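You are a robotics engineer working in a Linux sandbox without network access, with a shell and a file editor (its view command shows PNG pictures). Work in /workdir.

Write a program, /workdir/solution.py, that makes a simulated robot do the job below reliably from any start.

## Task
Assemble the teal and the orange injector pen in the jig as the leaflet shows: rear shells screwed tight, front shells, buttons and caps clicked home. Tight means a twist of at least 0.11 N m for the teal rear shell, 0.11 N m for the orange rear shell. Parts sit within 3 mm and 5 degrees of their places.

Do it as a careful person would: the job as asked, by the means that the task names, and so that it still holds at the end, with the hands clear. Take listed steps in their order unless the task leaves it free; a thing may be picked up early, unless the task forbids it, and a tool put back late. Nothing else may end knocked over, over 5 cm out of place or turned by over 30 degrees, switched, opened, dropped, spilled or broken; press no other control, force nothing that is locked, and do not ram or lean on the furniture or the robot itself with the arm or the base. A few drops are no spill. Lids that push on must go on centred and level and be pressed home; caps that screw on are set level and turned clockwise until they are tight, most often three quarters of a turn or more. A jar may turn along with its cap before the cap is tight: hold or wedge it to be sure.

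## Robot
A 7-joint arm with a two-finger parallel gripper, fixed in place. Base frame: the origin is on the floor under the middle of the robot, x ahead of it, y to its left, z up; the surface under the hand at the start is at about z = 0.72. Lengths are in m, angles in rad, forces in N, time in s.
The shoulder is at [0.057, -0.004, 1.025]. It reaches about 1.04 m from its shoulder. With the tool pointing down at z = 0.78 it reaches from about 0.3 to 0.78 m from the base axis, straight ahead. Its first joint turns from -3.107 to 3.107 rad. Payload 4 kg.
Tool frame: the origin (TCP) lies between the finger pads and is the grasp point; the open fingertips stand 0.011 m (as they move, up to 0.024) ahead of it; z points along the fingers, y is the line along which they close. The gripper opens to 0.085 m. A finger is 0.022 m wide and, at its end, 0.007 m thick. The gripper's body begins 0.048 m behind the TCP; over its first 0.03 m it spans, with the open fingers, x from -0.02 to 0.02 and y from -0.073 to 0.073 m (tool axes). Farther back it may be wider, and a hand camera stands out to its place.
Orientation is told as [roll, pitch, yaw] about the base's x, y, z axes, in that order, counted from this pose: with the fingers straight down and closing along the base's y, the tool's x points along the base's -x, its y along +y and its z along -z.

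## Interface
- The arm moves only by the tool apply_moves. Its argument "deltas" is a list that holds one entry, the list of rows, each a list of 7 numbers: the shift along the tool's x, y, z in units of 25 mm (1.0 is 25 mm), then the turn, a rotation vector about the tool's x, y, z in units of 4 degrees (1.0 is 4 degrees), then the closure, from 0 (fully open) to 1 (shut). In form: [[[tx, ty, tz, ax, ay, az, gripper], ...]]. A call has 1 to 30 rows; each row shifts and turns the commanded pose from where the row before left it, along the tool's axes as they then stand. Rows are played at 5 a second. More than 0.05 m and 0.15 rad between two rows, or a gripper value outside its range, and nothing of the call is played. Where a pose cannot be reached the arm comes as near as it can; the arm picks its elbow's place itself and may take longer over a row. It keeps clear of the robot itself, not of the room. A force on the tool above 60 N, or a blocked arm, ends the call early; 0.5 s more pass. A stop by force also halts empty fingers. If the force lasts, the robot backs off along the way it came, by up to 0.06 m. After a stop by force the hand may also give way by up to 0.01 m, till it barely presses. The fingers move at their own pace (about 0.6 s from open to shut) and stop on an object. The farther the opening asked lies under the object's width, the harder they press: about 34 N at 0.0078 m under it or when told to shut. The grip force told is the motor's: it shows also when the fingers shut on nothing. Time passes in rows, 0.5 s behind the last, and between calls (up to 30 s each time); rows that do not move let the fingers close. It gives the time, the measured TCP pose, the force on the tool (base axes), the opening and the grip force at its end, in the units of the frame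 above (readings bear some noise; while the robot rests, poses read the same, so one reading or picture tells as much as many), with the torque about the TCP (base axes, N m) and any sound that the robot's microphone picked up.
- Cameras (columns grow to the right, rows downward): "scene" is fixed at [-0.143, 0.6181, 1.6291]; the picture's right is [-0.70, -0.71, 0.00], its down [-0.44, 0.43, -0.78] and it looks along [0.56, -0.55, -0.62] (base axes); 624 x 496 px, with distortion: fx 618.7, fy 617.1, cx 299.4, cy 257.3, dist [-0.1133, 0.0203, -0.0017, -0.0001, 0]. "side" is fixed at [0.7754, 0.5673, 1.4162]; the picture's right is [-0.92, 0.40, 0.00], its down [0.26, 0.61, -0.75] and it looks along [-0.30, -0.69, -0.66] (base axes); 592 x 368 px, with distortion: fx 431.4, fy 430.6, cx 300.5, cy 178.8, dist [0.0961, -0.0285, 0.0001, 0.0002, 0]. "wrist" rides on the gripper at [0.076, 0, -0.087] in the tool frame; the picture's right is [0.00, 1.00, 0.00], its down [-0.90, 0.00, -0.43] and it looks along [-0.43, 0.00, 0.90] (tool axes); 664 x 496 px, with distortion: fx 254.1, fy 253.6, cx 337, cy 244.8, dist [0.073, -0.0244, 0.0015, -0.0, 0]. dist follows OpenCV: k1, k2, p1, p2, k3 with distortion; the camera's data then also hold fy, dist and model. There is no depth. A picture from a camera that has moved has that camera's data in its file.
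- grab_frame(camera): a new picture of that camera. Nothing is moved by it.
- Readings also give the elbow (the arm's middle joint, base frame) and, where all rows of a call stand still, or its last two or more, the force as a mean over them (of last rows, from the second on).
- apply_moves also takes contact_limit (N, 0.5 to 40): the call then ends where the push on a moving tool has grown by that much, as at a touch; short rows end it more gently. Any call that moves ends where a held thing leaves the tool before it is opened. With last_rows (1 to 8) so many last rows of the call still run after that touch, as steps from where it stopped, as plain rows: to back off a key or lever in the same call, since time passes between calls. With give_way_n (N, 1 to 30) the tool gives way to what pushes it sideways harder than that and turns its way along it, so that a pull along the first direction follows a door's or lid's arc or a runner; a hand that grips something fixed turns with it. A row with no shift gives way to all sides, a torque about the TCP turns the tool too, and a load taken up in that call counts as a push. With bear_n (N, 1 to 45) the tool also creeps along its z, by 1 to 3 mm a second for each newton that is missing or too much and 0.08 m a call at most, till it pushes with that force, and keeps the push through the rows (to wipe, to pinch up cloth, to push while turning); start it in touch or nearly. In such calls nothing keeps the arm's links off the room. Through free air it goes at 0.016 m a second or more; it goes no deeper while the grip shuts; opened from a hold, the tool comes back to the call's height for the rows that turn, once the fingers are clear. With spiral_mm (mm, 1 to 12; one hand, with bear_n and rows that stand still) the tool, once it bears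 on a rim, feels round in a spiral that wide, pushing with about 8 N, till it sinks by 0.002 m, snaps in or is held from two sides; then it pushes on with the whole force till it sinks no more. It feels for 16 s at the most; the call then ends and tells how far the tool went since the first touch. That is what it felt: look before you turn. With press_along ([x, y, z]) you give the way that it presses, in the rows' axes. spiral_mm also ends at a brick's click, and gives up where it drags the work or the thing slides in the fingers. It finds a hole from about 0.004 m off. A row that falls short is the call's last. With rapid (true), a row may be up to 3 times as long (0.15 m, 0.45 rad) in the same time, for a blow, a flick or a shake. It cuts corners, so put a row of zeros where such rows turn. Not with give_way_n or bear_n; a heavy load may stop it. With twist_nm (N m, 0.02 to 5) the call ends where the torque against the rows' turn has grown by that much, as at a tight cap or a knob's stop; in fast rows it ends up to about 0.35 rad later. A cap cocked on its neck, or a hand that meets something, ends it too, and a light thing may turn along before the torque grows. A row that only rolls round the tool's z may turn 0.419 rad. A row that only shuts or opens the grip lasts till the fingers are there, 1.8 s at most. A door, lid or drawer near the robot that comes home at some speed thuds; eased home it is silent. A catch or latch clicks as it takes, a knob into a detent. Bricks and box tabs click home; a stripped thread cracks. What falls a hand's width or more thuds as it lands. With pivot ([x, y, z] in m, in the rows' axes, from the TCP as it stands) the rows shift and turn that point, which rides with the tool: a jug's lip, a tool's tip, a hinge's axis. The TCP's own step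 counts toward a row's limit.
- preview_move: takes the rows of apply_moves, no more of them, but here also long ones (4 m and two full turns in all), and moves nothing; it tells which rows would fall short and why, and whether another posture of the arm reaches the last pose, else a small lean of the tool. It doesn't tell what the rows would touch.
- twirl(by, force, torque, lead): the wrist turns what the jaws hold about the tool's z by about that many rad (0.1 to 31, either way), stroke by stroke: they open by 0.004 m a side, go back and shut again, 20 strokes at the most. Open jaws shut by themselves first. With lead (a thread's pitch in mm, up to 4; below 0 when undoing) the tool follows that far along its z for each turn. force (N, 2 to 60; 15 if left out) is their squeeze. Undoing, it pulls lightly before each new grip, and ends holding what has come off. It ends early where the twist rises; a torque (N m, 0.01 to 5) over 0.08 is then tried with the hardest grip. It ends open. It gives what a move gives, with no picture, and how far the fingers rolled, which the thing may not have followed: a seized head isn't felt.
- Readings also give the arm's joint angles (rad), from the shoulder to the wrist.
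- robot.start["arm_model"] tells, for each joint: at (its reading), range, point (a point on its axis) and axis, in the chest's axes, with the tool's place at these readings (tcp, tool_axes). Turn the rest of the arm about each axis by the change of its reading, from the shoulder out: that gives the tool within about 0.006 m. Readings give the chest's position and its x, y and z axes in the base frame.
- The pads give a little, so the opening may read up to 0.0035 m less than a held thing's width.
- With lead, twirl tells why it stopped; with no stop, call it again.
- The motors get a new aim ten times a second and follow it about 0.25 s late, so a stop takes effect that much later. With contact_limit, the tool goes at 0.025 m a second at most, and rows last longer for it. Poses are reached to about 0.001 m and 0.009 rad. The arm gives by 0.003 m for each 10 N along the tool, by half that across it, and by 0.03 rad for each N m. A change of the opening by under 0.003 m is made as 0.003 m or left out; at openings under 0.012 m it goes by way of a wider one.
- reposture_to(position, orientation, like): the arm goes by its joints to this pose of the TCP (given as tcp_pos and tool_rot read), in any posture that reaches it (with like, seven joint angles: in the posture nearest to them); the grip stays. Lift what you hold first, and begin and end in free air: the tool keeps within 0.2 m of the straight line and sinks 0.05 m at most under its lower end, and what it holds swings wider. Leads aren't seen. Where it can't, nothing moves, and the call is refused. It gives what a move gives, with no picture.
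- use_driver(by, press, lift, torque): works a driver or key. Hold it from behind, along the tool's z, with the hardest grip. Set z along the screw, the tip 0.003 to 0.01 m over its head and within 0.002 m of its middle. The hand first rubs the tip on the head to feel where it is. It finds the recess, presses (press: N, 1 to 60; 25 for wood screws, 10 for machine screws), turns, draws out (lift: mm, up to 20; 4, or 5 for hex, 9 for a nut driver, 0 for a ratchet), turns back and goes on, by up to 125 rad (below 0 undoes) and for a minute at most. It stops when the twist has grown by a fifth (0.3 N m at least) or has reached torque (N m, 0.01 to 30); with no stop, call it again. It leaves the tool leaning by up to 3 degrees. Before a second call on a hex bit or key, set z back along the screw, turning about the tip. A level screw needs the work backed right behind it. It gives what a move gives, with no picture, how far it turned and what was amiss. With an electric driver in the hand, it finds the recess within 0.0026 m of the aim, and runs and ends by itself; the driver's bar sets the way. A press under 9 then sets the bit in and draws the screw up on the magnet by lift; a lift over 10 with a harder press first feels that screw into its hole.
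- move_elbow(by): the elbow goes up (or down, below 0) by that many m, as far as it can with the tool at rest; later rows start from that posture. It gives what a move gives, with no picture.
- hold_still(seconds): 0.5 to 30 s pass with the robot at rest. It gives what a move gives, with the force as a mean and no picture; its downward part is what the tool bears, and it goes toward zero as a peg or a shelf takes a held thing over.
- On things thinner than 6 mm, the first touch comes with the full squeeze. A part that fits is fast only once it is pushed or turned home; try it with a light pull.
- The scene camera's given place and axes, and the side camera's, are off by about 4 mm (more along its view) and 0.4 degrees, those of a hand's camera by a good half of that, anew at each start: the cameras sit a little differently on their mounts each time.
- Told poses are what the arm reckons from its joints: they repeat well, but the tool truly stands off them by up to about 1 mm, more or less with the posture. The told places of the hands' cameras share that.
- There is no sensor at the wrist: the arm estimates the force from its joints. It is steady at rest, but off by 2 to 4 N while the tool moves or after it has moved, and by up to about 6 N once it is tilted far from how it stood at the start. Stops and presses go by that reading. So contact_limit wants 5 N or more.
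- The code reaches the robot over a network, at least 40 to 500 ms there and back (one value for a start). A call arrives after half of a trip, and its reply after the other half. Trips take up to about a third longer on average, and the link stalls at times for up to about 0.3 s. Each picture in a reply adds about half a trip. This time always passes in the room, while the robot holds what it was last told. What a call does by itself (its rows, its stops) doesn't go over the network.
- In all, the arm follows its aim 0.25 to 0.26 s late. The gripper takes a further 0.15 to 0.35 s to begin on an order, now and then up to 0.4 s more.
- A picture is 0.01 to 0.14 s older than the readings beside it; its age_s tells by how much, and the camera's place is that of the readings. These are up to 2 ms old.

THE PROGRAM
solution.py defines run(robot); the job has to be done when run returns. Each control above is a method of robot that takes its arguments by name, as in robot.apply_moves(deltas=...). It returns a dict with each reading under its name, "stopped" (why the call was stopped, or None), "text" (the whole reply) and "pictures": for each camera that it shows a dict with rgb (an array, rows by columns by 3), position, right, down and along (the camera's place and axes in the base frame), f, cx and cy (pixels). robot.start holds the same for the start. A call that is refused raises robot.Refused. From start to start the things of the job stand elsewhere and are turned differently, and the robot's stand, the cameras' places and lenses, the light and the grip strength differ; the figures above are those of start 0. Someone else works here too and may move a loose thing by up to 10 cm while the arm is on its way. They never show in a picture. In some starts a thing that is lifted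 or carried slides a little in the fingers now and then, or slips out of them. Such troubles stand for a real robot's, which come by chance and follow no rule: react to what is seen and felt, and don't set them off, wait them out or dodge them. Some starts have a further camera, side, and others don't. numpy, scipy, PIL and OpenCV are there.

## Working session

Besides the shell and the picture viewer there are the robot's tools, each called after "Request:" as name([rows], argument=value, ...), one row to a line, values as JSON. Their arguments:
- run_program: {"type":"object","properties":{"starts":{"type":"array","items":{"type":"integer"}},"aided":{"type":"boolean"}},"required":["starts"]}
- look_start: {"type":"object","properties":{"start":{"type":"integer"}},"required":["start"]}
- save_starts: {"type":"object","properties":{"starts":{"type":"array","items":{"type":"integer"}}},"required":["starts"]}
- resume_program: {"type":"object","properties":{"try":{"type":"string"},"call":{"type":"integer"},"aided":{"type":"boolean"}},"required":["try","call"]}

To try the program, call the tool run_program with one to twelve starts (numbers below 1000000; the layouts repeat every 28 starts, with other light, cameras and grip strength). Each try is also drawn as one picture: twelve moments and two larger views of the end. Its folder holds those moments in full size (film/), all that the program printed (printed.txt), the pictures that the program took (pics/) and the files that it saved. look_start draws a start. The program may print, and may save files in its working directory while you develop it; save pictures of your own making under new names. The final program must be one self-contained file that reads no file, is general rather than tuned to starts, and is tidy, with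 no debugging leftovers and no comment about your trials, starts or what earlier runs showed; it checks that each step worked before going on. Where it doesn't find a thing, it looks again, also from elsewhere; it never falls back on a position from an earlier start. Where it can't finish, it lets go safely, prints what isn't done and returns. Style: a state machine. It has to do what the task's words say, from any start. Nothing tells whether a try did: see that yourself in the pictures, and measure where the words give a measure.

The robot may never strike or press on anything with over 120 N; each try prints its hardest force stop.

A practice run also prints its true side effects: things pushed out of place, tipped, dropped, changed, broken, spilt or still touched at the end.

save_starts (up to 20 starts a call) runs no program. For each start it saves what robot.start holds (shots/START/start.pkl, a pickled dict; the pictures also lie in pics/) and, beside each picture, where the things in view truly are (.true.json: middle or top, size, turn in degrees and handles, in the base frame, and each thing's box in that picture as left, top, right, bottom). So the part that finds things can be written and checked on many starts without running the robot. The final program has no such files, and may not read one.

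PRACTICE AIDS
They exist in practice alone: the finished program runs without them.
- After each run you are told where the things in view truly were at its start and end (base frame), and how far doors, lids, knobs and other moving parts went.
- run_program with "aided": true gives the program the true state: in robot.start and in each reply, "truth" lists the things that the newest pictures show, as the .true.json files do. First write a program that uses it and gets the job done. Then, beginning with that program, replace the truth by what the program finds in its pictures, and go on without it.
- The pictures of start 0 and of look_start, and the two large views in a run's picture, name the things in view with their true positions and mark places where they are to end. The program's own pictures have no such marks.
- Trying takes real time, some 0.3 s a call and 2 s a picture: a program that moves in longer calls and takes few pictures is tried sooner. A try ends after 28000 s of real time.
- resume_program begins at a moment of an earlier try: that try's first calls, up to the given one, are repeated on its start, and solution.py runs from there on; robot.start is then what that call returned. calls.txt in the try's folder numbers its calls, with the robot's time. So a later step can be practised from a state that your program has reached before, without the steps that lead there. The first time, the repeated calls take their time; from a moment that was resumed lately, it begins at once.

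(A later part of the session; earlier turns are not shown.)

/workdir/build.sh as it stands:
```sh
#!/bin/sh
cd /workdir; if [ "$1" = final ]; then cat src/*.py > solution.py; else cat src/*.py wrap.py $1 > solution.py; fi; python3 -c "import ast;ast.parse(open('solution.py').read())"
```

```bash
cd /workdir && cat src/3_scene.py
```

```text
# ---------------------------------------------------------------- finding things

TRAY_HALF = np.array([85, 85]) * MM
JIG_HALF = np.array([85, 40]) * MM
NEST_GAP = 90 * MM
SEATS = dict(zip(PARTS, np.array([0, 4, 7, 71, 104, 66, 142, 143]) * MM))   # of each part's base, above the jig
CLUTTER_CELL = 5 * MM
TRAY_PLACES = (  # where on a tray (mm), the post that stands there, and the part that usually does
    ((-62, -60), "low ring", "nose cap"), ((0, -60), "stud", "safety cap"),
    ((-62, 0), "peg", None), ((0, 0), "short tube", None), ((62, 0), "tall tube", None),
    ((-62, 60), "stud", "trigger button"), ((0, 60), "socket", "front shell"), ((62, 60), "socket", "rear shell"))


def find_trays(views):
    """The two dark squares on the table."""
    cell = 2 * MM
    xy = grid(cell)
    dark = mosaic(views, [view.looks["dark"] for view in views], xy, PLATE)
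    table = mosaic(views, [view.looks["table"] for view in views], xy, PLATE)
    size = int(np.hypot(*dark.shape))
    inner, outer = (2 * int((TRAY_HALF[0] + more) / cell) + 1 for more in (0, 8 * MM))
    found = []
    for heading in np.arange(0, np.pi / 2, 0.02):
        spin = turn(UP * heading)[1::-1, 1::-1]
        to_grid = np.c_[spin, np.array(dark.shape[::-1]) / 2 - spin @ (size / 2, size / 2)]
        d, t = (cv2.warpAffine(m, to_grid, (size, size), flags=cv2.INTER_LINEAR | cv2.WARP_INVERSE_MAP)
                for m in (dark, table))
        rim = cv2.blur(t, (outer, outer)) * outer ** 2 - cv2.blur(t, (inner, inner)) * inner ** 2
        score = cv2.blur(d - 2 * t, (inner, inner)) + 0.5 * rim / (outer ** 2 - inner ** 2)
        for _ in COLOURS:
            _, top, _, at = cv2.minMaxLoc(score)
            found.append((top, Plate(AREA[0] + ((to_grid @ (*at, 1))[::-1] + 0.5) * cell, heading, TRAY_HALF)))
            cv2.circle(score, at, inner, -1, -1)
    trays = []
    for top, tray in sorted(found, key=lambda f: -f[0]):
        if top > 0.8 and all(other.outside(tray.middle) > 0.06 for other in trays):
            trays.append(tray)
    return trays[:2]


def floor_at(xy, plates):
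    """The height of what a thing at these places rests on."""
    raised = np.zeros(xy.shape[:-1], bool)
    for plate in plates:
        raised |= plate.outside(xy) < 3 * MM
    return np.where(raised, PLATE, TABLE)


def candidates(kind, colour, xy, floor, axes, views, frees, count):
    """The poses of a thing at places xy, with one of the axes, that match the pictures best."""
    shape = SHAPES[kind]
    spread = disc(8 + shape.hole / MM if colour else 1)
    signs = [cv2.dilate(view.looks[colour or "pale"] & free, spread) for view, free in zip(views, frees)]
    kept, centres, score = {}, [np.zeros((0, 3))], [[]]
    for axis in axes:
        lift = round(shape.length / 2 * abs(axis[2]) + shape.radius * np.hypot(axis[0], axis[1]), 4)
        if lift not in kept:
            kept[lift] = at_height(xy, floor + lift)[mosaic(views, signs, xy, floor + lift) > 0.4]
        match, seen = likeness(kind, colour, kept[lift], np.tile(axis, (len(kept[lift]), 1)), views, frees)
        centres.append(kept[lift])
        score.append(match * ramp(seen, 0.1, 0.4))
    axes = np.repeat(axes, [len(some) for some in centres[1:]], 0)
    centres, score = np.concatenate(centres), np.concatenate(score)
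    things = []
    while len(things) < count and len(score) and score.max() > 0.25:
        i = score.argmax()
        things.append(Thing(kind, colour, centres[i] - axes[i] * shape.length / 2, axes[i].copy()))
        score[(np.linalg.norm(centres - centres[i], axis=1) < 12 * MM) & (axes @ axes[i] > 0.8)] = 0
    return things


def nearest_views(views, point, count=5):
    showing = [view for view in views if sample(view.clear, view.project(point[None]))[0] > 0]
    return sorted(showing, key=lambda view: np.linalg.norm(view.eye - point))[:count]


def overlap(a, b):
    """Whether two things would run into each other."""
    for one, other in ((a, b), (b, a)):
        points, bands = one.skin(4 * MM, -2 * MM), other.bands
        h = (points[:, None] - bands[:, :3]) @ other.axis
        out = np.linalg.norm(np.cross(points - other.base, other.axis), axis=1)[:, None]
        if not one.shape.hole and ((h > 0) & (h < bands[:, 6]) & (out < bands[:, 7] - MM) & (out > other.shape.hole)).any():
            return True
    return False


def freedom(thing):
    """The moves that are open to a thing that rests on something."""
    if abs(thing.axis[2]) > 0.999:
        return SLIDING
    sharp = thing.kind != "spring"          # its coils show no height
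    return twists(np.diag([4, 4, 1.5 * sharp]) * MM, [0.2 * UP, 0.06 * sharp * unit(np.cross(thing.axis, UP))])


def sloping(*slopes):
    """Axes that point all round, at each of the slopes."""
    return np.concatenate([level(np.arange(0, 2 * np.pi, np.pi / 10)) * np.cos(a) + UP * np.sin(a) for a in slopes])


AXES = {"standing": UP[None], "inverted": -UP[None], "lying": sloping(0), "leaning": sloping(-1.1, -0.7, -0.3, 0.3, 0.7, 1.1)}
ODDS = {"standing": 1.0, "inverted": 0.85, "lying": 0.85, "leaning": 0.8}
MOUTHS = {"nose cap": 1, "trigger button": -1, "safety cap": -1}    # cups: open at the upper end, or at the lower
SURE = 0.5                                  # the least rating of a thing that needs no closer look
MATCH = 0.36                                # of one that is found
STILL_THERE = 0.25                          # and of one that is seen where it is expected


class Scene:
    """What is known of the table: plates, posts, nests, loose parts, the pens so far, and a map of all else."""

    def __init__(self):
        self.mount = np.zeros(6)
        self.plates, self.posts, self.loose = [], [], []
        self.cramped = []                   # the loose parts that the growing pens would shut in
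        self.nests = {}
        self.pens = {colour: [] for colour in COLOURS}
        self.clutter = np.full(grid(CLUTTER_CELL).shape[:2], TABLE, np.float32)
        self.table = np.ones(self.clutter.shape, bool)

    def parts(self):
        return self.loose + sum(self.pens.values(), [])

    def things(self, *but):
        return [thing for thing in self.posts + list(self.nests.values()) + self.parts() if thing not in but]

    def seat(self, kind, colour):
        """A part as it is to sit in a pen."""
        return Thing(kind, None if kind in COLOURLESS else colour, self.nests[colour].base + SEATS[kind] * UP, UP)

    def missing(self):
        """The parts, as (kind, colour), whose place is not known."""
        wanted = [(kind, None if kind in COLOURLESS else colour) for kind in PARTS for colour in COLOURS]
        for part in self.parts():
            wanted.remove(part.name)
        return wanted

    def forget(self, part):
        for parts in (self.loose, *self.pens.values()):
            if part in parts:
                parts.remove(part)

    def rate(self, thing, views, frees, others, moves=None):
        """Fits a thing to the pictures and gives how well it then matches them, in colour and in edges."""
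        moves, coiled = freedom(thing) if moves is None else moves, thing.kind == "spring" and thing.lying
        if coiled:                          # its edges are too faint to go by
            match_colours(thing, views, frees, moves)
        edges = fit([([thing], moves / 10 if coiled else moves)], nearest_views(views, thing.centre), others)[0]
        (colour,), _ = likeness(*thing.name, thing.centre[None], thing.axis[None], views, frees)
        return np.sqrt(max(colour, 0) * max(edges, 0.4 * coiled * colour))

    def recognise(self, thing, views, moves=None, instead_of=None):
        """Rates a thing among those that are known."""
        others = self.things(thing, instead_of)
        return self.rate(thing, views, [view.without(others) for view in views], others, moves)

    def is_seated(self, seat, views, least):
        """Whether a part that is missing is seen on its pen, with a rating above least."""
        return seat.name in self.missing() and self.recognise(seat.moved(np.eye(4)), views, SINKING) > least

    def find(self, wanted, views, xy, postures):
        """Looks at the places xy for things of the wanted (kind, colour); gives those that match well enough."""
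        known = self.things()
        frees = [view.without(known) for view in views]
        floor = floor_at(xy, self.plates)
        rated = []
        for (kind, colour), posture in product(sorted(set(wanted), key=str), postures):
            axes = AXES[posture]
            if kind in COLOURLESS:          # both ends of these look alike
                axes = axes[axes @ (0.01, 1, 9) > 0]
            for thing in candidates(kind, colour, xy, floor, axes, views, frees, wanted.count((kind, colour)) + 2):
                if len(axes) > 1:
                    match_colours(thing, views, frees, freedom(thing))
                rating = self.rate(thing, views, frees, known)
                if rating > MATCH:
                    rated.append((rating * ODDS[posture], thing))
        wanted, found = list(wanted), []
        for _, thing in sorted(rated, key=lambda r: -r[0]):
            solid = [t for t in known + found if t not in self.posts]
            if thing.name in wanted and not any(overlap(thing, t) for t in solid):
                wanted.remove(thing.name)
                found.append(thing)
        return found

    def find_jig(self, views):
        """The teal and the orange ring between the trays that lie as far apart as the nests do."""
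        xy = grid(2.5 * MM).reshape(-1, 2)
        xy = xy[np.linalg.norm(xy - np.mean([tray.middle for tray in self.plates], 0), axis=1) < 0.2]
        clears = [view.clear for view in views]
        teal, orange = ([(self.rate(ring, views, clears, []), ring)
                         for ring in candidates("nest", colour, xy, np.full(len(xy), PLATE), UP[None], views, clears, 4)]
                        for colour in COLOURS)
        pairs = [(p + q, a, b) for p, a in teal for q, b in orange
                 if abs(np.linalg.norm(a.base - b.base) - NEST_GAP) < 6 * MM]
        if pairs:
            self.nests = dict(zip(COLOURS, max(pairs, key=lambda pair: pair[0])[1:]))
        return bool(pairs)

    def occupied(self, views, reach, shun=11):
        """The places on the table, within a reach of the plates, at which something small may stand or lie.

        The middles of bulky things are left out, and so many steps of what adjoins them."""
        xy = grid(CLUTTER_CELL)
        green = cv2.erode(np.uint8(mosaic(views, [view.looks["table"] for view in views], xy, TABLE) > 0.6), disc(3))
        self.table = cv2.fillConvexPoly(np.zeros_like(green), cv2.convexHull(cv2.findNonZero(green)), 1) > 0
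        bare = mosaic(views, [cv2.erode(view.bare, disc(3)) for view in views], xy, floor_at(xy, self.plates) + 5 * MM)
        near = np.min([plate.outside(xy) for plate in self.plates], 0)
        taken = np.uint8(bare < 0.6)
        bulk = cv2.erode(taken & (near > 0), disc(7))
        for _ in range(shun):
            bulk = cv2.dilate(bulk, disc(1.5)) & taken & (near > 0)
        places = xy[(taken > bulk) & (cv2.dilate(np.uint8(self.table), disc(3)) > 0) & (near < reach)]
        return (places[:, None] + np.array([(1, 1), (1, -1), (-1, 1), (-1, -1)]) * CLUTTER_CELL / 4).reshape(-1, 2)

    def lay_out(self, views):
        """Finds the trays and the jig, and the error of the camera's mount."""
        self.plates = find_trays(views)
        if len(self.plates) < 2:
            return False
        for view in views:
            view.know_plates(self.plates)
        if not self.find_jig(views):
            return False
        shells = [(kind, colour) for kind in ("front shell", "rear shell") for colour in COLOURS]
        self.calibrate(views, self.find(shells, views, self.occupied(views, 0.0), ["standing"]))
        teal, orange = (self.nests[colour].base[:2] for colour in COLOURS)
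        self.plates = find_trays(views) + [Plate((teal + orange) / 2, np.arctan2(*(teal - orange)[::-1]), JIG_HALF)]
        return len(self.plates) == 3

    def take_stock(self, views):
        """Keeps the loose parts that are still where they were, and looks for those that are missing."""
        self.loose = [part for part in self.loose if self.recognise(part, views) > MATCH]
        xy = self.occupied(views, 0.22)
        if not self.posts:
            self.loose += self.find([want for want in self.missing() if want[1]], views, xy, ["standing"])
            self.calibrate(views, self.loose)
            self.set_posts()
        self.loose += self.find([want for want in self.missing() if want[1]], views, xy, AXES)
        self.loose += self.find([want for want in self.missing() if not want[1]], views, xy, ["standing", "lying"])
        if self.missing():
            self.loose += self.find(self.missing(), views, self.occupied(views, 1.0, 0), AXES)
        for part in self.loose:
            self.find_mouth(part, views)
            if part.kind == "plunger rod" and part.lying and taper(part, views, self.things(part)) < 0:
                part.flip()

    def find_mouth(self, part, views):
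        """Turns what is known of a cup end for end, if the pictures show it the other way round."""
        if part.kind in MOUTHS and MOUTHS[part.kind] * gape(part, views, self.things(part)) < -0.05:
            part.flip()

    def follow_trays(self, views):
        """Moves a tray that has been pushed, and its posts, to where it is now."""
        for seen in find_trays(views):
            tray = min(self.plates[:2], key=lambda plate: np.linalg.norm(plate.middle - seen.middle))
            seen.heading = tray.heading + (seen.heading - tray.heading + np.pi / 4) % (np.pi / 2) - np.pi / 4
            if np.linalg.norm(seen.middle - tray.middle) > 5 * MM or abs(seen.heading - tray.heading) > 0.06:
                for post in self.posts:
                    if tray.outside(post.base[:2]) < 0:
                        post.base[:2] = seen.place(tray.local(post.base[:2]))
                tray.middle, tray.heading = seen.middle, seen.heading

    def calibrate(self, views, parts):
        """Corrects the camera's mount and the places of the nests and of standing parts, all at once."""
        things = list(self.nests.values()) + [part for part in parts if part.axis[2] > 0.999 and part.kind != "spring"]
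        fit([([thing], SLIDING) for thing in things], views, mount=self.mount, blurs=(4, 3, 2, 1.3, 0.9, 0.6, 0.5, 0.5))

    def set_posts(self):
        """Puts the posts on the trays, each turned and mirrored the way that its parts show."""
        self.posts = []
        places = np.array([place for place, _, _ in TRAY_PLACES]) * MM
        for tray in self.plates[:2]:
            ways = [tray.place(places[:, ::swap] * (sx, sy)) for swap in (1, -1) for sx in (1, -1) for sy in (1, -1)]
            votes = [sum(part.kind == kind and np.linalg.norm(part.base[:2] - xy) < 25 * MM
                         for xy, (_, _, kind) in zip(way, TRAY_PLACES) for part in self.loose) for way in ways]
            for way, vote in zip(ways, votes):
                if vote == max(votes):
                    self.posts += [Thing(post, None, np.r_[xy, PLATE], UP) for xy, (_, post, _) in zip(way, TRAY_PLACES)]

    def map_clutter(self, views):
        """The height of whatever else stands on the table: the space through which nothing known is seen."""
        xy = grid(CLUTTER_CELL)
        known = self.things()
        through = [cv2.morphologyEx(view.bare | ~view.without(known, 2 * MM), cv2.MORPH_CLOSE, disc(1))
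                   for view in views]
        through = [cv2.erode(packed(t > 127), disc(1)) & view.clear for t, view in zip(through, views)]
        self.clutter[:] = TABLE
        filled = self.table
        for z in np.arange(PLATE + 5 * MM, 1.0, 0.01):
            reached = filled | np.roll(filled, int(z > 0.75), 0)
            points = at_height(xy[reached], z)
            passes = sum(sample(t, view.project(points)) > 0.5 for t, view in zip(through, views))
            filled = np.zeros_like(filled)
            filled[reached] = passes < (2 if z < 0.8 else 1)
            self.clutter[filled] = z + 0.01
```

```bash
cd /workdir && rm -rf src_v6 && cp -r src src_v6 && ./build.sh && python3 - <<'E'
import numpy as np
rng=np.random.default_rng(5)
L=[17,23,27,2,5,9,10,12,15,19,22,25]
print([int(28*rng.integers(400,30000)+l) for l in L])
E
cat t64.py | head -40
```

```text
[567157, 678407, 29987, 680822, 399789, 438293, 533522, 248064, 823019, 55907, 241550, 328941]
# every survey of aided runs replayed from the state before it; compared with the truth seen in it
from t58 import *; import copy as _cp
from multiprocessing import Pool
def one(arg):
    run,k=arg; cv2.setNumThreads(1); G,C=survey_pics(run); cs=G[k]; t0=time.process_time()
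    if k==0:
        S=Scene(); views=[c.view(False,np.zeros(6)) for c in cs]
        if not S.lay_out(views[:19]): return f'{run} NO LAYOUT'
        for v in views: v.remount(S.mount); v.know_plates(S.plates)
        T=true_things(truth(int(run.split('start')[1])%28))
    else:
        S,views,cs=replay(run,k); T=[]
        for c in cs:
            for t in true_things(c.truth):
                if not any(u.name==t.name and np.linalg.norm(u.centre-t.centre)<.01 for u in T): T.append(t)
        S.pens=_cp.deepcopy(C[min(cs[-1].pic+1,max(C))].pens)
        S.loose=[p for p in S.loose if sum(q.name==p.name for q in S.parts())<=(2 if not p.colour else 1)]
    S.take_stock(views[:23]); m1=S.missing()
    if len(views)>23: S.take_stock(views)
    out=[]; low=(9,'')
    for p in S.loose:
        t=min((t for t in T if t.name==p.name),key=lambda t:np.linalg.norm(t.centre-p.centre),default=None)
        if t is None: out.append(f'{p} no truth'); continue
        e=np.linalg.norm(t.centre-p.centre)*1e3; tilt=np.degrees(np.arccos(p.axis[2].clip(-1,1))); dt=abs(tilt-t.tilt)
        if p.colour is None: dt=min(dt,abs(180-tilt-t.tilt))
        r=S.recognise(p.moved(np.eye(4)),views,None,p); low=min(low,(round(float(r),2),str(p)))
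        if e>2.5 or dt>4 or t.tilt>5: out.append(f"{'BAD ' if e>3 or dt>8 else ''}{p} err {e:.1f} tilt {tilt:.0f}/{t.tilt} r {r:.2f}")
    g=[MOUTHS[p.kind]*gape(p,views,S.things(p)) for p in S.loose if p.kind in MOUTHS]
    return f"{run} {k} {time.process_time()-t0:.0f}s gape {min(g,default=9):.2f} low {low} "+(f'MISSING {m1} {S.missing()} ' if m1 or S.missing() else '')+'; '.join(out)
if __name__=='__main__':
    jobs=[]
    for d in sorted(sum((glob.glob('runs/'+a) for a in sys.argv[2:]),[])):
        txt=open(d+'/printed.txt').read(); parts=re.split(r'^survey \[',txt,flags=re.M)
        if sys.argv[1]=='first': jobs.append((d[5:],0))
        else: jobs+=[(d[5:],k) for k in range(1,len(parts)-1) if 'INJECT' in parts[k]]
    with Pool(2) as P:
        for r in P.imap(one,jobs): print(r,flush=True)
```

Request:
run_program(starts=[567157,678407,29987,680822,399789,438293,533522,248064,823019,55907,241550,328941], aided=false)

```text
start 567157: the program ran to its end; ended at 936 s after 522 calls; force stops 0; side effects: none; picture: runs/034_start567157/film.png
truly, at the start (base frame, m): teal nose cap middle [0.496, 0.178, 0.748], turned -91.0 degrees; teal labelled syringe middle [0.715, 0.186, 0.761], turned 33.0 degrees; plunger rod middle [0.707, 0.321, 0.749], turned 28.0 degrees; drive spring middle [0.602, 0.259, 0.749], turned -84.0 degrees; orange nose cap middle [0.473, -0.224, 0.748], turned -65.0 degrees; orange labelled syringe middle [0.629, 0.041, 0.761], turned 102.0 degrees; plunger rod middle [0.592, -0.127, 0.749], turned 85.0 degrees; drive spring middle [0.543, -0.102, 0.737], turned -166.0 degrees; teal front shell middle [0.56, 0.297, 0.767], turned -91.0 degrees; teal rear shell middle [0.622, 0.296, 0.774], turned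 -91.0 degrees; teal trigger button middle [0.498, 0.298, 0.74], turned -91.0 degrees; teal safety cap middle [0.558, 0.177, 0.743], turned -91.0 degrees; orange front shell middle [0.579, -0.307, 0.767], turned -65.0 degrees; orange rear shell middle [0.635, -0.282, 0.774], turned -65.0 degrees; orange trigger button middle [0.541, -0.337, 0.74], turned 166.0 degrees; orange safety cap middle [0.529, -0.198, 0.743], turned -65.0 degrees
truly, at the end (base frame, m): teal nose cap middle [0.575, 0.04, 0.748], turned -152.0 degrees; teal labelled syringe middle [0.575, 0.04, 0.78], turned -21.0 degrees; plunger rod middle [0.576, -0.05, 0.832], turned -54.0 degrees; drive spring middle [0.577, -0.05, 0.853], turned 166.0 degrees; orange nose cap middle [0.575, -0.05, 0.748], turned -98.0 degrees; orange labelled syringe middle [0.576, -0.05, 0.78], turned 26.0 degrees; plunger rod middle [0.575, 0.04, 0.832], turned 72.0 degrees; drive spring middle [0.575, 0.04, 0.853], turned -166.0 degrees; teal front shell middle [0.575, 0.04, 0.771], turned -160.0 degrees; teal rear shell middle [0.575, 0.04, 0.84], turned -156.0 degrees; teal trigger button middle [0.575, 0.04, 0.883], turned -103.0 degrees; teal safety cap middle [0.575, 0.04, 0.886], turned -88.0 degrees; orange front shell middle [0.575, -0.05, 0.771], turned -109.0 degrees; orange rear shell middle [0.575, -0.05, 0.84], turned -98.0 degrees; orange trigger button middle [0.575, -0.05, 0.883], turned 71.0 degrees; orange safety cap middle [0.575, -0.05, 0.886], turned -65.0 degrees

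start 678407: the program ran to its end; ended at 1034 s after 541 calls; force stops 0; side effects: none; picture: runs/034_start678407/film.png
truly, at the start (base frame, m): teal nose cap middle [0.649, 0.113, 0.748], turned -91.0 degrees; teal labelled syringe middle [0.85, 0.283, 0.761], turned -113.0 degrees; plunger rod middle [0.573, 0.116, 0.749], turned 133.0 degrees; drive spring middle [0.724, -0.13, 0.749], turned -115.0 degrees; orange nose cap middle [0.623, -0.224, 0.748], turned -112.0 degrees; orange labelled syringe middle [0.83, -0.036, 0.761], turned -50.0 degrees; plunger rod middle [0.656, 0.023, 0.749], turned 124.0 degrees; drive spring middle [0.731, -0.062, 0.749], turned 81.0 degrees; teal front shell middle [0.712, 0.232, 0.767], turned -91.0 degrees; teal rear shell middle [0.774, 0.232, 0.774], turned -91.0 degrees; teal trigger button middle [0.65, 0.233, 0.74], turned -91.0 degrees; teal safety cap middle [0.711, 0.112, 0.743], turned -91.0 degrees; orange front shell middle [0.634, -0.359, 0.767], turned -112.0 degrees; orange rear shell middle [0.691, -0.382, 0.774], turned -112.0 degrees; orange trigger button middle [0.577, -0.335, 0.74], turned -112.0 degrees; orange safety cap middle [0.68, -0.248, 0.743], turned -112.0 degrees
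truly, at the end (base frame, m): teal nose cap middle [0.726, -0.009, 0.748], turned -146.0 degrees; teal labelled syringe middle [0.726, -0.009, 0.78], turned -146.0 degrees; plunger rod middle [0.726, -0.099, 0.832], turned 61.0 degrees; drive spring middle [0.725, -0.099, 0.853], turned 178.0 degrees; orange nose cap middle [0.726, -0.099, 0.748], turned -152.0 degrees; orange labelled syringe middle [0.726, -0.099, 0.78], turned 148.0 degrees; plunger rod middle [0.725, -0.009, 0.832], turned 78.0 degrees; drive spring middle [0.726, -0.009, 0.853], turned 14.0 degrees; teal front shell middle [0.726, -0.009, 0.771], turned -152.0 degrees; teal rear shell middle [0.725, -0.009, 0.84], turned -106.0 degrees; teal trigger button middle [0.725, -0.009, 0.883], turned -111.0 degrees; teal safety cap middle [0.725, -0.009, 0.886], turned -71.0 degrees; orange front shell middle [0.726, -0.099, 0.771], turned -143.0 degrees; orange rear shell middle [0.726, -0.099, 0.84], turned -128.0 degrees; orange trigger button middle [0.726, -0.099, 0.883], turned -60.0 degrees; orange safety cap middle [0.726, -0.099, 0.887], turned -70.0 degrees

start 29987: the program ran to its end; ended at 961 s after 525 calls; force stops 0; side effects: none; picture: runs/034_start29987/film.png
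truly, at the start (base frame, m): teal nose cap middle [0.55, 0.29, 0.748], turned -94.0 degrees; teal labelled syringe middle [0.426, 0.153, 0.761], turned -86.0 degrees; plunger rod middle [0.474, 0.384, 0.749], turned 156.0 degrees; drive spring middle [0.643, 0.193, 0.737], turned -30.0 degrees; orange nose cap middle [0.469, -0.01, 0.748], turned -88.0 degrees; orange labelled syringe middle [0.467, -0.086, 0.773], turned -166.0 degrees; plunger rod middle [0.565, 0.049, 0.749], turned -76.0 degrees; drive spring middle [0.506, -0.083, 0.749], turned -28.0 degrees; teal front shell middle [0.62, 0.405, 0.767], turned -94.0 degrees; teal rear shell middle [0.682, 0.401, 0.774], turned -94.0 degrees; teal trigger button middle [0.558, 0.41, 0.74], turned -94.0 degrees; teal safety cap middle [0.611, 0.285, 0.743], turned -94.0 degrees; orange front shell middle [0.536, -0.128, 0.767], turned -88.0 degrees; orange rear shell middle [0.598, -0.125, 0.774], turned -88.0 degrees; orange trigger button middle [0.474, -0.13, 0.74], turned -88.0 degrees; orange safety cap middle [0.531, -0.008, 0.743], turned -88.0 degrees
truly, at the end (base frame, m): teal nose cap middle [0.575, 0.19, 0.748], turned -155.0 degrees; teal labelled syringe middle [0.575, 0.19, 0.78], turned -135.0 degrees; plunger rod middle [0.575, 0.19, 0.832], turned 86.0 degrees; drive spring middle [0.575, 0.191, 0.853], turned -121.0 degrees; orange nose cap middle [0.575, 0.1, 0.748], turned -143.0 degrees; orange labelled syringe middle [0.576, 0.101, 0.78], turned 162.0 degrees; plunger rod middle [0.576, 0.101, 0.832], turned -119.0 degrees; drive spring middle [0.577, 0.1, 0.853], turned -44.0 degrees; teal front shell middle [0.575, 0.19, 0.771], turned -157.0 degrees; teal rear shell middle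 [0.575, 0.19, 0.84], turned -139.0 degrees; teal trigger button middle [0.575, 0.19, 0.883], turned -113.0 degrees; teal safety cap middle [0.575, 0.19, 0.886], turned -101.0 degrees; orange front shell middle [0.575, 0.1, 0.771], turned -114.0 degrees; orange rear shell middle [0.575, 0.1, 0.84], turned -117.0 degrees; orange safety cap middle [0.575, 0.1, 0.886], turned -47.0 degrees; orange pen parts rack middle [0.534, -0.068, 0.744], turned -88.0 degrees

start 680822: the program ran to its end; ended at 927 s after 489 calls; force stops 0; side effects: none; picture: runs/034_start680822/film.png
truly, at the start (base frame, m): teal nose cap middle [0.506, 0.18, 0.748], turned -89.0 degrees; teal labelled syringe middle [0.724, 0.14, 0.761], turned 161.0 degrees; plunger rod middle [0.579, 0.407, 0.749], turned -108.0 degrees; drive spring middle [0.614, 0.216, 0.749], turned 135.0 degrees; orange nose cap middle [0.556, -0.129, 0.748], turned -93.0 degrees; orange labelled syringe middle [0.528, 0.02, 0.761], turned -115.0 degrees; plunger rod middle [0.796, -0.145, 0.749], turned -135.0 degrees; drive spring middle [0.548, 0.08, 0.737], turned 81.0 degrees; teal front shell middle [0.566, 0.3, 0.767], turned -89.0 degrees; teal rear shell middle [0.628, 0.301, 0.774], turned -89.0 degrees; teal trigger button middle [0.504, 0.3, 0.74], turned -89.0 degrees; teal safety cap middle [0.568, 0.18, 0.743], turned -89.0 degrees; orange front shell middle [0.611, -0.253, 0.767], turned -93.0 degrees; orange rear shell middle [0.673, -0.256, 0.774], turned -93.0 degrees; orange trigger button middle [0.549, -0.249, 0.74], turned -93.0 degrees; orange safety cap middle [0.618, -0.133, 0.743], turned -93.0 degrees
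truly, at the end (base frame, m): teal nose cap middle [0.675, 0.091, 0.748], turned -145.0 degrees; teal labelled syringe middle [0.675, 0.091, 0.78], turned 38.0 degrees; plunger rod middle [0.676, 0.0, 0.832], turned 163.0 degrees; drive spring middle [0.675, 0.001, 0.853], turned 61.0 degrees; orange nose cap middle [0.675, 0.0, 0.748], turned -133.0 degrees; orange labelled syringe middle [0.675, 0.001, 0.78], turned -171.0 degrees; plunger rod middle [0.676, 0.091, 0.832], turned -177.0 degrees; drive spring middle [0.676, 0.091, 0.853], turned 65.0 degrees; teal front shell middle [0.675, 0.091, 0.771], turned -154.0 degrees; teal rear shell middle [0.675, 0.091, 0.84], turned -152.0 degrees; teal trigger button middle [0.675, 0.091, 0.883], turned -113.0 degrees; teal safety cap middle [0.675, 0.091, 0.886], turned -68.0 degrees; orange front shell middle [0.675, 0.0, 0.771], turned -125.0 degrees; orange rear shell middle [0.675, 0.0, 0.84], turned -126.0 degrees; orange trigger button middle [0.675, 0.0, 0.883], turned -54.0 degrees; orange safety cap middle [0.675, 0.0, 0.886], turned -50.0 degrees

start 399789: the program ran to its end; ended at 1147 s after 584 calls; force stops 0; side effects: none; picture: runs/034_start399789/film.png
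truly, at the start (base frame, m): teal nose cap middle [0.496, 0.246, 0.748], turned -112.0 degrees; teal labelled syringe middle [0.602, 0.182, 0.773], turned 47.0 degrees; plunger rod middle [0.599, 0.04, 0.749], turned -125.0 degrees; drive spring middle [0.804, 0.356, 0.737], turned -64.0 degrees; orange nose cap middle [0.638, -0.137, 0.748], turned -66.0 degrees; orange labelled syringe middle [0.757, -0.11, 0.773], turned 122.0 degrees; plunger rod middle [0.759, 0.003, 0.749], turned 89.0 degrees; drive spring middle [0.55, -0.26, 0.737], turned -95.0 degrees; teal front shell middle [0.598, 0.334, 0.767], turned -112.0 degrees; teal rear shell middle [0.655, 0.311, 0.774], turned -112.0 degrees; teal trigger button middle [0.551, 0.372, 0.74], turned 160.0 degrees; teal safety cap middle [0.553, 0.223, 0.743], turned -112.0 degrees; orange front shell middle [0.743, -0.221, 0.767], turned -66.0 degrees; orange rear shell middle [0.8, -0.196, 0.774], turned -66.0 degrees; orange trigger button middle [0.687, -0.246, 0.74], turned -66.0 degrees; orange safety cap middle [0.694, -0.112, 0.743], turned -66.0 degrees
truly, at the end (base frame, m): teal nose cap middle [0.675, 0.091, 0.748], turned -178.0 degrees; teal labelled syringe middle [0.675, 0.091, 0.78], turned -13.0 degrees; plunger rod middle [0.674, 0.091, 0.832], turned -173.0 degrees; drive spring middle [0.674, 0.091, 0.853], turned -146.0 degrees; orange nose cap middle [0.675, 0.001, 0.748], turned 162.0 degrees; orange labelled syringe middle [0.675, 0.001, 0.78], turned 61.0 degrees; plunger rod middle [0.676, 0.001, 0.832], turned 50.0 degrees; drive spring middle [0.677, 0.001, 0.853], turned -124.0 degrees; teal front shell middle [0.675, 0.091, 0.771], turned -168.0 degrees; teal rear shell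 middle [0.675, 0.091, 0.84], turned 179.0 degrees; teal trigger button middle [0.675, 0.091, 0.883], turned 132.0 degrees; teal safety cap middle [0.675, 0.091, 0.887], turned -96.0 degrees; orange front shell middle [0.675, 0.001, 0.771], turned -117.0 degrees; orange rear shell middle [0.675, 0.001, 0.84], turned -61.0 degrees; orange trigger button middle [0.675, 0.001, 0.883], turned -16.0 degrees; orange safety cap middle [0.675, 0.001, 0.886], turned -27.0 degrees

start 438293: the program ran to its end; ended at 1043 s after 486 calls; force stops 0; side effects: none; picture: runs/034_start438293/film.png
truly, at the start (base frame, m): teal nose cap middle [0.487, 0.277, 0.748], turned -92.0 degrees; teal labelled syringe middle [0.714, 0.12, 0.761], turned 39.0 degrees; plunger rod middle [0.537, 0.111, 0.749], turned 109.0 degrees; drive spring middle [0.791, 0.366, 0.737], turned -64.0 degrees; orange nose cap middle [0.566, -0.078, 0.748], turned -97.0 degrees; orange labelled syringe middle [0.647, -0.013, 0.761], turned 94.0 degrees; plunger rod middle [0.777, 0.05, 0.749], turned 40.0 degrees; drive spring middle [0.763, 0.124, 0.737], turned -78.0 degrees; teal front shell middle [0.552, 0.395, 0.767], turned -92.0 degrees; teal rear shell middle [0.614, 0.393, 0.774], turned -92.0 degrees; teal trigger button middle [0.49, 0.397, 0.74], turned -92.0 degrees; teal safety cap middle [0.549, 0.275, 0.743], turned -92.0 degrees; orange front shell middle [0.613, -0.205, 0.767], turned -97.0 degrees; orange rear shell middle [0.674, -0.212, 0.774], turned -97.0 degrees; orange trigger button middle [0.551, -0.197, 0.74], turned -97.0 degrees; orange safety cap middle [0.627, -0.086, 0.743], turned -97.0 degrees
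truly, at the end (base frame, m): teal nose cap middle [0.625, 0.14, 0.748], turned -155.0 degrees; teal labelled syringe middle [0.626, 0.14, 0.78], turned -47.0 degrees; plunger rod middle [0.626, 0.14, 0.832], turned 69.0 degrees; drive spring middle [0.627, 0.051, 0.853], turned -59.0 degrees; orange nose cap middle [0.625, 0.05, 0.748], turned -74.0 degrees; orange labelled syringe middle [0.625, 0.051, 0.78], turned 52.0 degrees; plunger rod middle [0.626, 0.051, 0.832], turned 141.0 degrees; drive spring middle [0.626, 0.14, 0.853], turned -150.0 degrees; teal front shell middle [0.625, 0.14, 0.771], turned -161.0 degrees; teal rear shell middle [0.625, 0.14, 0.84], turned -128.0 degrees; teal trigger button middle [0.625, 0.14, 0.883], turned -104.0 degrees; teal safety cap middle [0.625, 0.14, 0.886], turned -90.0 degrees; orange front shell middle [0.625, 0.05, 0.771], turned -123.0 degrees; orange rear shell middle [0.625, 0.05, 0.84], turned -123.0 degrees; orange safety cap middle [0.625, 0.05, 0.887], turned -70.0 degrees; orange pen parts rack middle [0.62, -0.145, 0.744], turned -97.0 degrees

start 533522: the program ran to its end; ended at 1065 s after 520 calls; force stops 0; side effects: none; picture: runs/034_start533522/film.png
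truly, at the start (base frame, m): teal nose cap middle [0.545, 0.149, 0.748], turned -77.0 degrees; teal labelled syringe middle [0.74, -0.012, 0.761], turned -84.0 degrees; plunger rod middle [0.715, 0.395, 0.749], turned -139.0 degrees; drive spring middle [0.774, 0.099, 0.737], turned 96.0 degrees; orange nose cap middle [0.633, -0.08, 0.748], turned -100.0 degrees; orange labelled syringe middle [0.736, 0.121, 0.761], turned -177.0 degrees; plunger rod middle [0.68, -0.287, 0.749], turned 46.0 degrees; drive spring middle [0.577, 0.08, 0.737], turned -13.0 degrees; teal front shell middle [0.579, 0.28, 0.767], turned -77.0 degrees; teal rear shell middle [0.64, 0.293, 0.774], turned -77.0 degrees; teal trigger button middle [0.519, 0.266, 0.74], turned -77.0 degrees; teal safety cap middle [0.605, 0.163, 0.743], turned -77.0 degrees; orange front shell middle [0.674, -0.209, 0.767], turned -100.0 degrees; orange rear shell middle [0.735, -0.219, 0.774], turned -100.0 degrees; orange trigger button middle [0.601, -0.211, 0.74], turned 130.0 degrees; orange safety cap middle [0.694, -0.09, 0.743], turned -100.0 degrees
truly, at the end (base frame, m): teal nose cap middle [0.675, 0.091, 0.748], turned -139.0 degrees; teal labelled syringe middle [0.675, 0.091, 0.78], turned -82.0 degrees; drive spring middle [0.675, -0.001, 0.853], turned -42.0 degrees; orange nose cap middle [0.675, 0.0, 0.748], turned -137.0 degrees; orange labelled syringe middle [0.675, 0.0, 0.78], turned 55.0 degrees; plunger rod middle [0.674, 0.0, 0.832], turned -51.0 degrees; drive spring middle [0.674, 0.091, 0.853], turned -64.0 degrees; teal front shell middle [0.675, 0.091, 0.771], turned -147.0 degrees; teal rear shell middle [0.675, 0.091, 0.84], turned -146.0 degrees; teal trigger button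 middle [0.675, 0.091, 0.883], turned -82.0 degrees; teal safety cap middle [0.675, 0.091, 0.887], turned -70.0 degrees; orange front shell middle [0.675, 0.0, 0.771], turned -127.0 degrees; orange rear shell middle [0.675, 0.0, 0.84], turned -129.0 degrees; orange trigger button middle [0.675, 0.0, 0.883], turned 89.0 degrees; orange safety cap middle [0.675, 0.0, 0.886], turned -47.0 degrees; orange pen parts rack middle [0.684, -0.149, 0.744], turned -100.0 degrees

start 248064: the program ran to its end; ended at 995 s after 501 calls; force stops 0; side effects: none; picture: runs/034_start248064/film.png
truly, at the start (base frame, m): teal nose cap middle [0.683, 0.015, 0.748], turned -91.0 degrees; teal labelled syringe middle [0.555, 0.088, 0.761], turned -65.0 degrees; plunger rod middle [0.619, -0.147, 0.749], turned -155.0 degrees; drive spring middle [0.56, 0.009, 0.737], turned 146.0 degrees; orange nose cap middle [0.63, -0.319, 0.748], turned -109.0 degrees; orange labelled syringe middle [0.574, -0.256, 0.761], turned -164.0 degrees; plunger rod middle [0.58, -0.152, 0.749], turned 18.0 degrees; drive spring middle [0.636, -0.364, 0.749], turned -87.0 degrees; teal front shell middle [0.747, 0.134, 0.767], turned -91.0 degrees; teal rear shell middle [0.809, 0.133, 0.774], turned -91.0 degrees; teal trigger button middle [0.685, 0.135, 0.74], turned -91.0 degrees; teal safety cap middle [0.745, 0.014, 0.743], turned -91.0 degrees; orange front shell middle [0.65, -0.453, 0.767], turned -109.0 degrees; orange rear shell middle [0.708, -0.473, 0.774], turned -109.0 degrees; orange trigger button middle [0.583, -0.411, 0.74], turned -42.0 degrees; orange safety cap middle [0.689, -0.34, 0.743], turned -109.0 degrees
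truly, at the end (base frame, m): teal nose cap middle [0.676, -0.11, 0.748], turned -155.0 degrees; teal labelled syringe middle [0.676, -0.11, 0.78], turned -136.0 degrees; plunger rod middle [0.676, -0.201, 0.832], turned 151.0 degrees; drive spring middle [0.675, -0.11, 0.853], turned 68.0 degrees; orange nose cap middle [0.675, -0.2, 0.748], turned -142.0 degrees; orange labelled syringe middle [0.676, -0.201, 0.78], turned 153.0 degrees; plunger rod middle [0.675, -0.11, 0.832], turned -30.0 degrees; drive spring middle [0.677, -0.202, 0.853], turned -140.0 degrees; teal front shell middle [0.676, -0.11, 0.771], turned -164.0 degrees; teal rear shell middle [0.675, -0.11, 0.84], turned -163.0 degrees; teal trigger button middle [0.675, -0.11, 0.883], turned -128.0 degrees; teal safety cap middle [0.675, -0.11, 0.886], turned -116.0 degrees; orange front shell middle [0.675, -0.2, 0.771], turned -143.0 degrees; orange rear shell middle [0.675, -0.2, 0.84], turned -143.0 degrees; orange trigger button middle [0.675, -0.2, 0.883], turned 7.0 degrees; orange safety cap middle [0.675, -0.2, 0.886], turned -114.0 degrees

start 823019: the program ran to its end; ended at 959 s after 545 calls; force stops 0; side effects: none; picture: runs/034_start823019/film.png
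truly, at the start (base frame, m): teal nose cap middle [0.469, 0.137, 0.748], turned -90.0 degrees; teal labelled syringe middle [0.468, 0.075, 0.761], turned -144.0 degrees; plunger rod middle [0.436, -0.033, 0.749], turned 99.0 degrees; drive spring middle [0.734, 0.262, 0.737], turned 15.0 degrees; orange nose cap middle [0.549, -0.196, 0.748], turned -95.0 degrees; orange labelled syringe middle [0.462, -0.311, 0.761], turned 105.0 degrees; plunger rod middle [0.502, -0.15, 0.729], turned 89.0 degrees; drive spring middle [0.645, -0.005, 0.737], turned -98.0 degrees; teal front shell middle [0.531, 0.257, 0.767], turned -90.0 degrees; teal rear shell middle [0.593, 0.257, 0.774], turned -90.0 degrees; teal trigger button middle [0.454, 0.266, 0.74], turned 128.0 degrees; teal safety cap middle [0.531, 0.137, 0.743], turned -90.0 degrees; orange front shell middle [0.601, -0.321, 0.767], turned -95.0 degrees; orange rear shell middle [0.662, -0.327, 0.774], turned -95.0 degrees; orange trigger button middle [0.532, -0.297, 0.74], turned 67.0 degrees; orange safety cap middle [0.611, -0.202, 0.743], turned -95.0 degrees
truly, at the end (base frame, m): teal nose cap middle [0.575, -0.01, 0.748], turned 176.0 degrees; teal labelled syringe middle [0.575, -0.01, 0.78], turned 160.0 degrees; plunger rod middle [0.575, -0.009, 0.832], turned 56.0 degrees; drive spring middle [0.576, -0.099, 0.853], turned -95.0 degrees; orange nose cap middle [0.575, -0.099, 0.748], turned 148.0 degrees; orange labelled syringe middle [0.576, -0.099, 0.78], turned 78.0 degrees; plunger rod middle [0.576, -0.099, 0.832], turned 163.0 degrees; drive spring middle [0.575, -0.011, 0.853], turned 154.0 degrees; teal front shell middle [0.575, -0.01, 0.771], turned -163.0 degrees; teal rear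 shell middle [0.575, -0.01, 0.84], turned -161.0 degrees; teal trigger button middle [0.575, -0.01, 0.883], turned 69.0 degrees; teal safety cap middle [0.576, -0.01, 0.887], turned -75.0 degrees; orange front shell middle [0.575, -0.099, 0.771], turned -128.0 degrees; orange rear shell middle [0.575, -0.099, 0.84], turned -71.0 degrees; orange trigger button middle [0.575, -0.099, 0.883], turned 147.0 degrees; orange safety cap middle [0.575, -0.099, 0.886], turned -116.0 degrees

start 55907: the program ran to its end; ended at 915 s after 498 calls; force stops 0; side effects: none; picture: runs/034_start55907/film.png
truly, at the start (base frame, m): teal nose cap middle [0.582, 0.218, 0.748], turned -92.0 degrees; teal labelled syringe middle [0.771, 0.264, 0.761], turned 133.0 degrees; plunger rod middle [0.791, 0.326, 0.749], turned 140.0 degrees; drive spring middle [0.496, 0.213, 0.737], turned -35.0 degrees; orange nose cap middle [0.598, -0.115, 0.748], turned -89.0 degrees; orange labelled syringe middle [0.679, 0.027, 0.761], turned 78.0 degrees; plunger rod middle [0.519, 0.041, 0.749], turned -65.0 degrees; drive spring middle [0.65, 0.077, 0.749], turned -98.0 degrees; teal front shell middle [0.648, 0.335, 0.767], turned -92.0 degrees; teal rear shell middle [0.71, 0.333, 0.774], turned -92.0 degrees; teal trigger button middle [0.586, 0.338, 0.74], turned -92.0 degrees; teal safety cap middle [0.644, 0.215, 0.743], turned -92.0 degrees; orange front shell middle [0.662, -0.234, 0.767], turned -89.0 degrees; orange rear shell middle [0.724, -0.233, 0.774], turned -89.0 degrees; orange trigger button middle [0.6, -0.235, 0.74], turned -89.0 degrees; orange safety cap middle [0.643, -0.096, 0.743], turned -109.0 degrees
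truly, at the end (base frame, m): teal nose cap middle [0.626, 0.09, 0.748], turned -148.0 degrees; teal labelled syringe middle [0.626, 0.09, 0.78], turned 78.0 degrees; plunger rod middle [0.625, -0.001, 0.832], turned 63.0 degrees; drive spring middle [0.625, 0.0, 0.853], turned -82.0 degrees; orange nose cap middle [0.625, 0.0, 0.748], turned -86.0 degrees; orange labelled syringe middle [0.625, -0.001, 0.78], turned 25.0 degrees; plunger rod middle [0.626, 0.09, 0.832], turned -105.0 degrees; drive spring middle [0.627, 0.09, 0.853], turned -78.0 degrees; teal front shell middle [0.626, 0.09, 0.771], turned -154.0 degrees; teal rear shell middle [0.626, 0.09, 0.84], turned -153.0 degrees; teal trigger button middle [0.626, 0.09, 0.883], turned -69.0 degrees; teal safety cap middle [0.626, 0.09, 0.886], turned -72.0 degrees; orange front shell middle [0.625, 0.0, 0.771], turned -123.0 degrees; orange rear shell middle [0.625, 0.0, 0.84], turned -125.0 degrees; orange trigger button middle [0.625, 0.0, 0.883], turned -83.0 degrees; orange safety cap middle [0.626, 0.0, 0.887], turned -55.0 degrees

start 241550: the program ran to its end; ended at 953 s after 485 calls; force stops 0; side effects: none; picture: runs/034_start241550/film.png
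truly, at the start (base frame, m): teal nose cap middle [0.606, 0.243, 0.748], turned -102.0 degrees; teal labelled syringe middle [0.506, 0.202, 0.761], turned 41.0 degrees; plunger rod middle [0.66, 0.416, 0.749], turned -80.0 degrees; drive spring middle [0.507, 0.303, 0.737], turned -151.0 degrees; orange nose cap middle [0.567, -0.054, 0.748], turned -93.0 degrees; orange labelled syringe middle [0.504, -0.135, 0.761], turned 45.0 degrees; plunger rod middle [0.758, -0.187, 0.749], turned 68.0 degrees; drive spring middle [0.483, -0.203, 0.737], turned -83.0 degrees; teal front shell middle [0.691, 0.348, 0.767], turned -102.0 degrees; teal rear shell middle [0.752, 0.335, 0.774], turned -102.0 degrees; teal trigger button middle [0.63, 0.361, 0.74], turned -102.0 degrees; teal safety cap middle [0.666, 0.23, 0.743], turned -102.0 degrees; orange front shell middle [0.623, -0.177, 0.767], turned -93.0 degrees; orange rear shell middle [0.685, -0.18, 0.774], turned -93.0 degrees; orange trigger button middle [0.579, -0.169, 0.74], turned 157.0 degrees; orange safety cap middle [0.629, -0.057, 0.743], turned -93.0 degrees
truly, at the end (base frame, m): teal nose cap middle [0.625, 0.141, 0.748], turned 127.0 degrees; teal labelled syringe middle [0.625, 0.141, 0.78], turned -16.0 degrees; plunger rod middle [0.625, 0.141, 0.832], turned -146.0 degrees; drive spring middle [0.626, 0.141, 0.853], turned 159.0 degrees; orange nose cap middle [0.625, 0.05, 0.748], turned -126.0 degrees; orange labelled syringe middle [0.625, 0.05, 0.78], turned 20.0 degrees; plunger rod middle [0.626, 0.05, 0.832], turned 46.0 degrees; drive spring middle [0.626, 0.05, 0.853], turned -67.0 degrees; teal front shell middle [0.625, 0.141, 0.771], turned -164.0 degrees; teal rear shell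 middle [0.625, 0.141, 0.84], turned -161.0 degrees; teal trigger button middle [0.625, 0.141, 0.883], turned -105.0 degrees; teal safety cap middle [0.625, 0.141, 0.886], turned -94.0 degrees; orange front shell middle [0.625, 0.05, 0.771], turned -117.0 degrees; orange rear shell middle [0.625, 0.05, 0.84], turned -73.0 degrees; orange trigger button middle [0.625, 0.05, 0.883], turned 179.0 degrees; orange safety cap middle [0.625, 0.05, 0.886], turned -68.0 degrees

start 328941: the program ran to its end; ended at 898 s after 486 calls; force stops 0; side effects: none; picture: runs/034_start328941/film.png
truly, at the start (base frame, m): teal nose cap middle [0.612, 0.188, 0.748], turned -76.0 degrees; teal labelled syringe middle [0.507, 0.044, 0.761], turned -21.0 degrees; plunger rod middle [0.772, 0.222, 0.749], turned -133.0 degrees; drive spring middle [0.526, 0.299, 0.737], turned -177.0 degrees; orange nose cap middle [0.542, -0.134, 0.748], turned -92.0 degrees; orange labelled syringe middle [0.767, -0.056, 0.761], turned -116.0 degrees; plunger rod middle [0.703, -0.013, 0.749], turned 93.0 degrees; drive spring middle [0.596, -0.217, 0.749], turned 37.0 degrees; teal front shell middle [0.644, 0.319, 0.767], turned -76.0 degrees; teal rear shell middle [0.704, 0.334, 0.774], turned -76.0 degrees; teal trigger button middle [0.583, 0.304, 0.74], turned -76.0 degrees; teal safety cap middle [0.672, 0.203, 0.743], turned -76.0 degrees; orange front shell middle [0.6, -0.256, 0.767], turned -92.0 degrees; orange rear shell middle [0.662, -0.258, 0.774], turned -92.0 degrees; orange trigger button middle [0.538, -0.254, 0.74], turned -92.0 degrees; orange safety cap middle [0.604, -0.136, 0.743], turned -92.0 degrees
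truly, at the end (base frame, m): teal nose cap middle [0.625, 0.09, 0.748], turned -131.0 degrees; teal labelled syringe middle [0.625, 0.09, 0.78], turned -67.0 degrees; plunger rod middle [0.624, 0.001, 0.832], turned 62.0 degrees; drive spring middle [0.625, 0.089, 0.853], turned 9.0 degrees; orange nose cap middle [0.625, 0.001, 0.748], turned -120.0 degrees; orange labelled syringe middle [0.625, 0.001, 0.78], turned -5.0 degrees; plunger rod middle [0.626, 0.09, 0.832], turned 102.0 degrees; drive spring middle [0.626, 0.001, 0.853], turned 58.0 degrees; teal front shell middle [0.625, 0.09, 0.771], turned -139.0 degrees; teal rear shell middle [0.625, 0.09, 0.84], turned -152.0 degrees; teal trigger button middle [0.625, 0.09, 0.883], turned -95.0 degrees; teal safety cap middle [0.625, 0.09, 0.886], turned -70.0 degrees; orange front shell middle [0.625, 0.001, 0.771], turned -113.0 degrees; orange rear shell middle [0.625, 0.001, 0.84], turned -70.0 degrees; orange trigger button middle [0.625, 0.001, 0.883], turned -37.0 degrees; orange safety cap middle [0.625, 0.001, 0.886], turned -48.0 degrees
```

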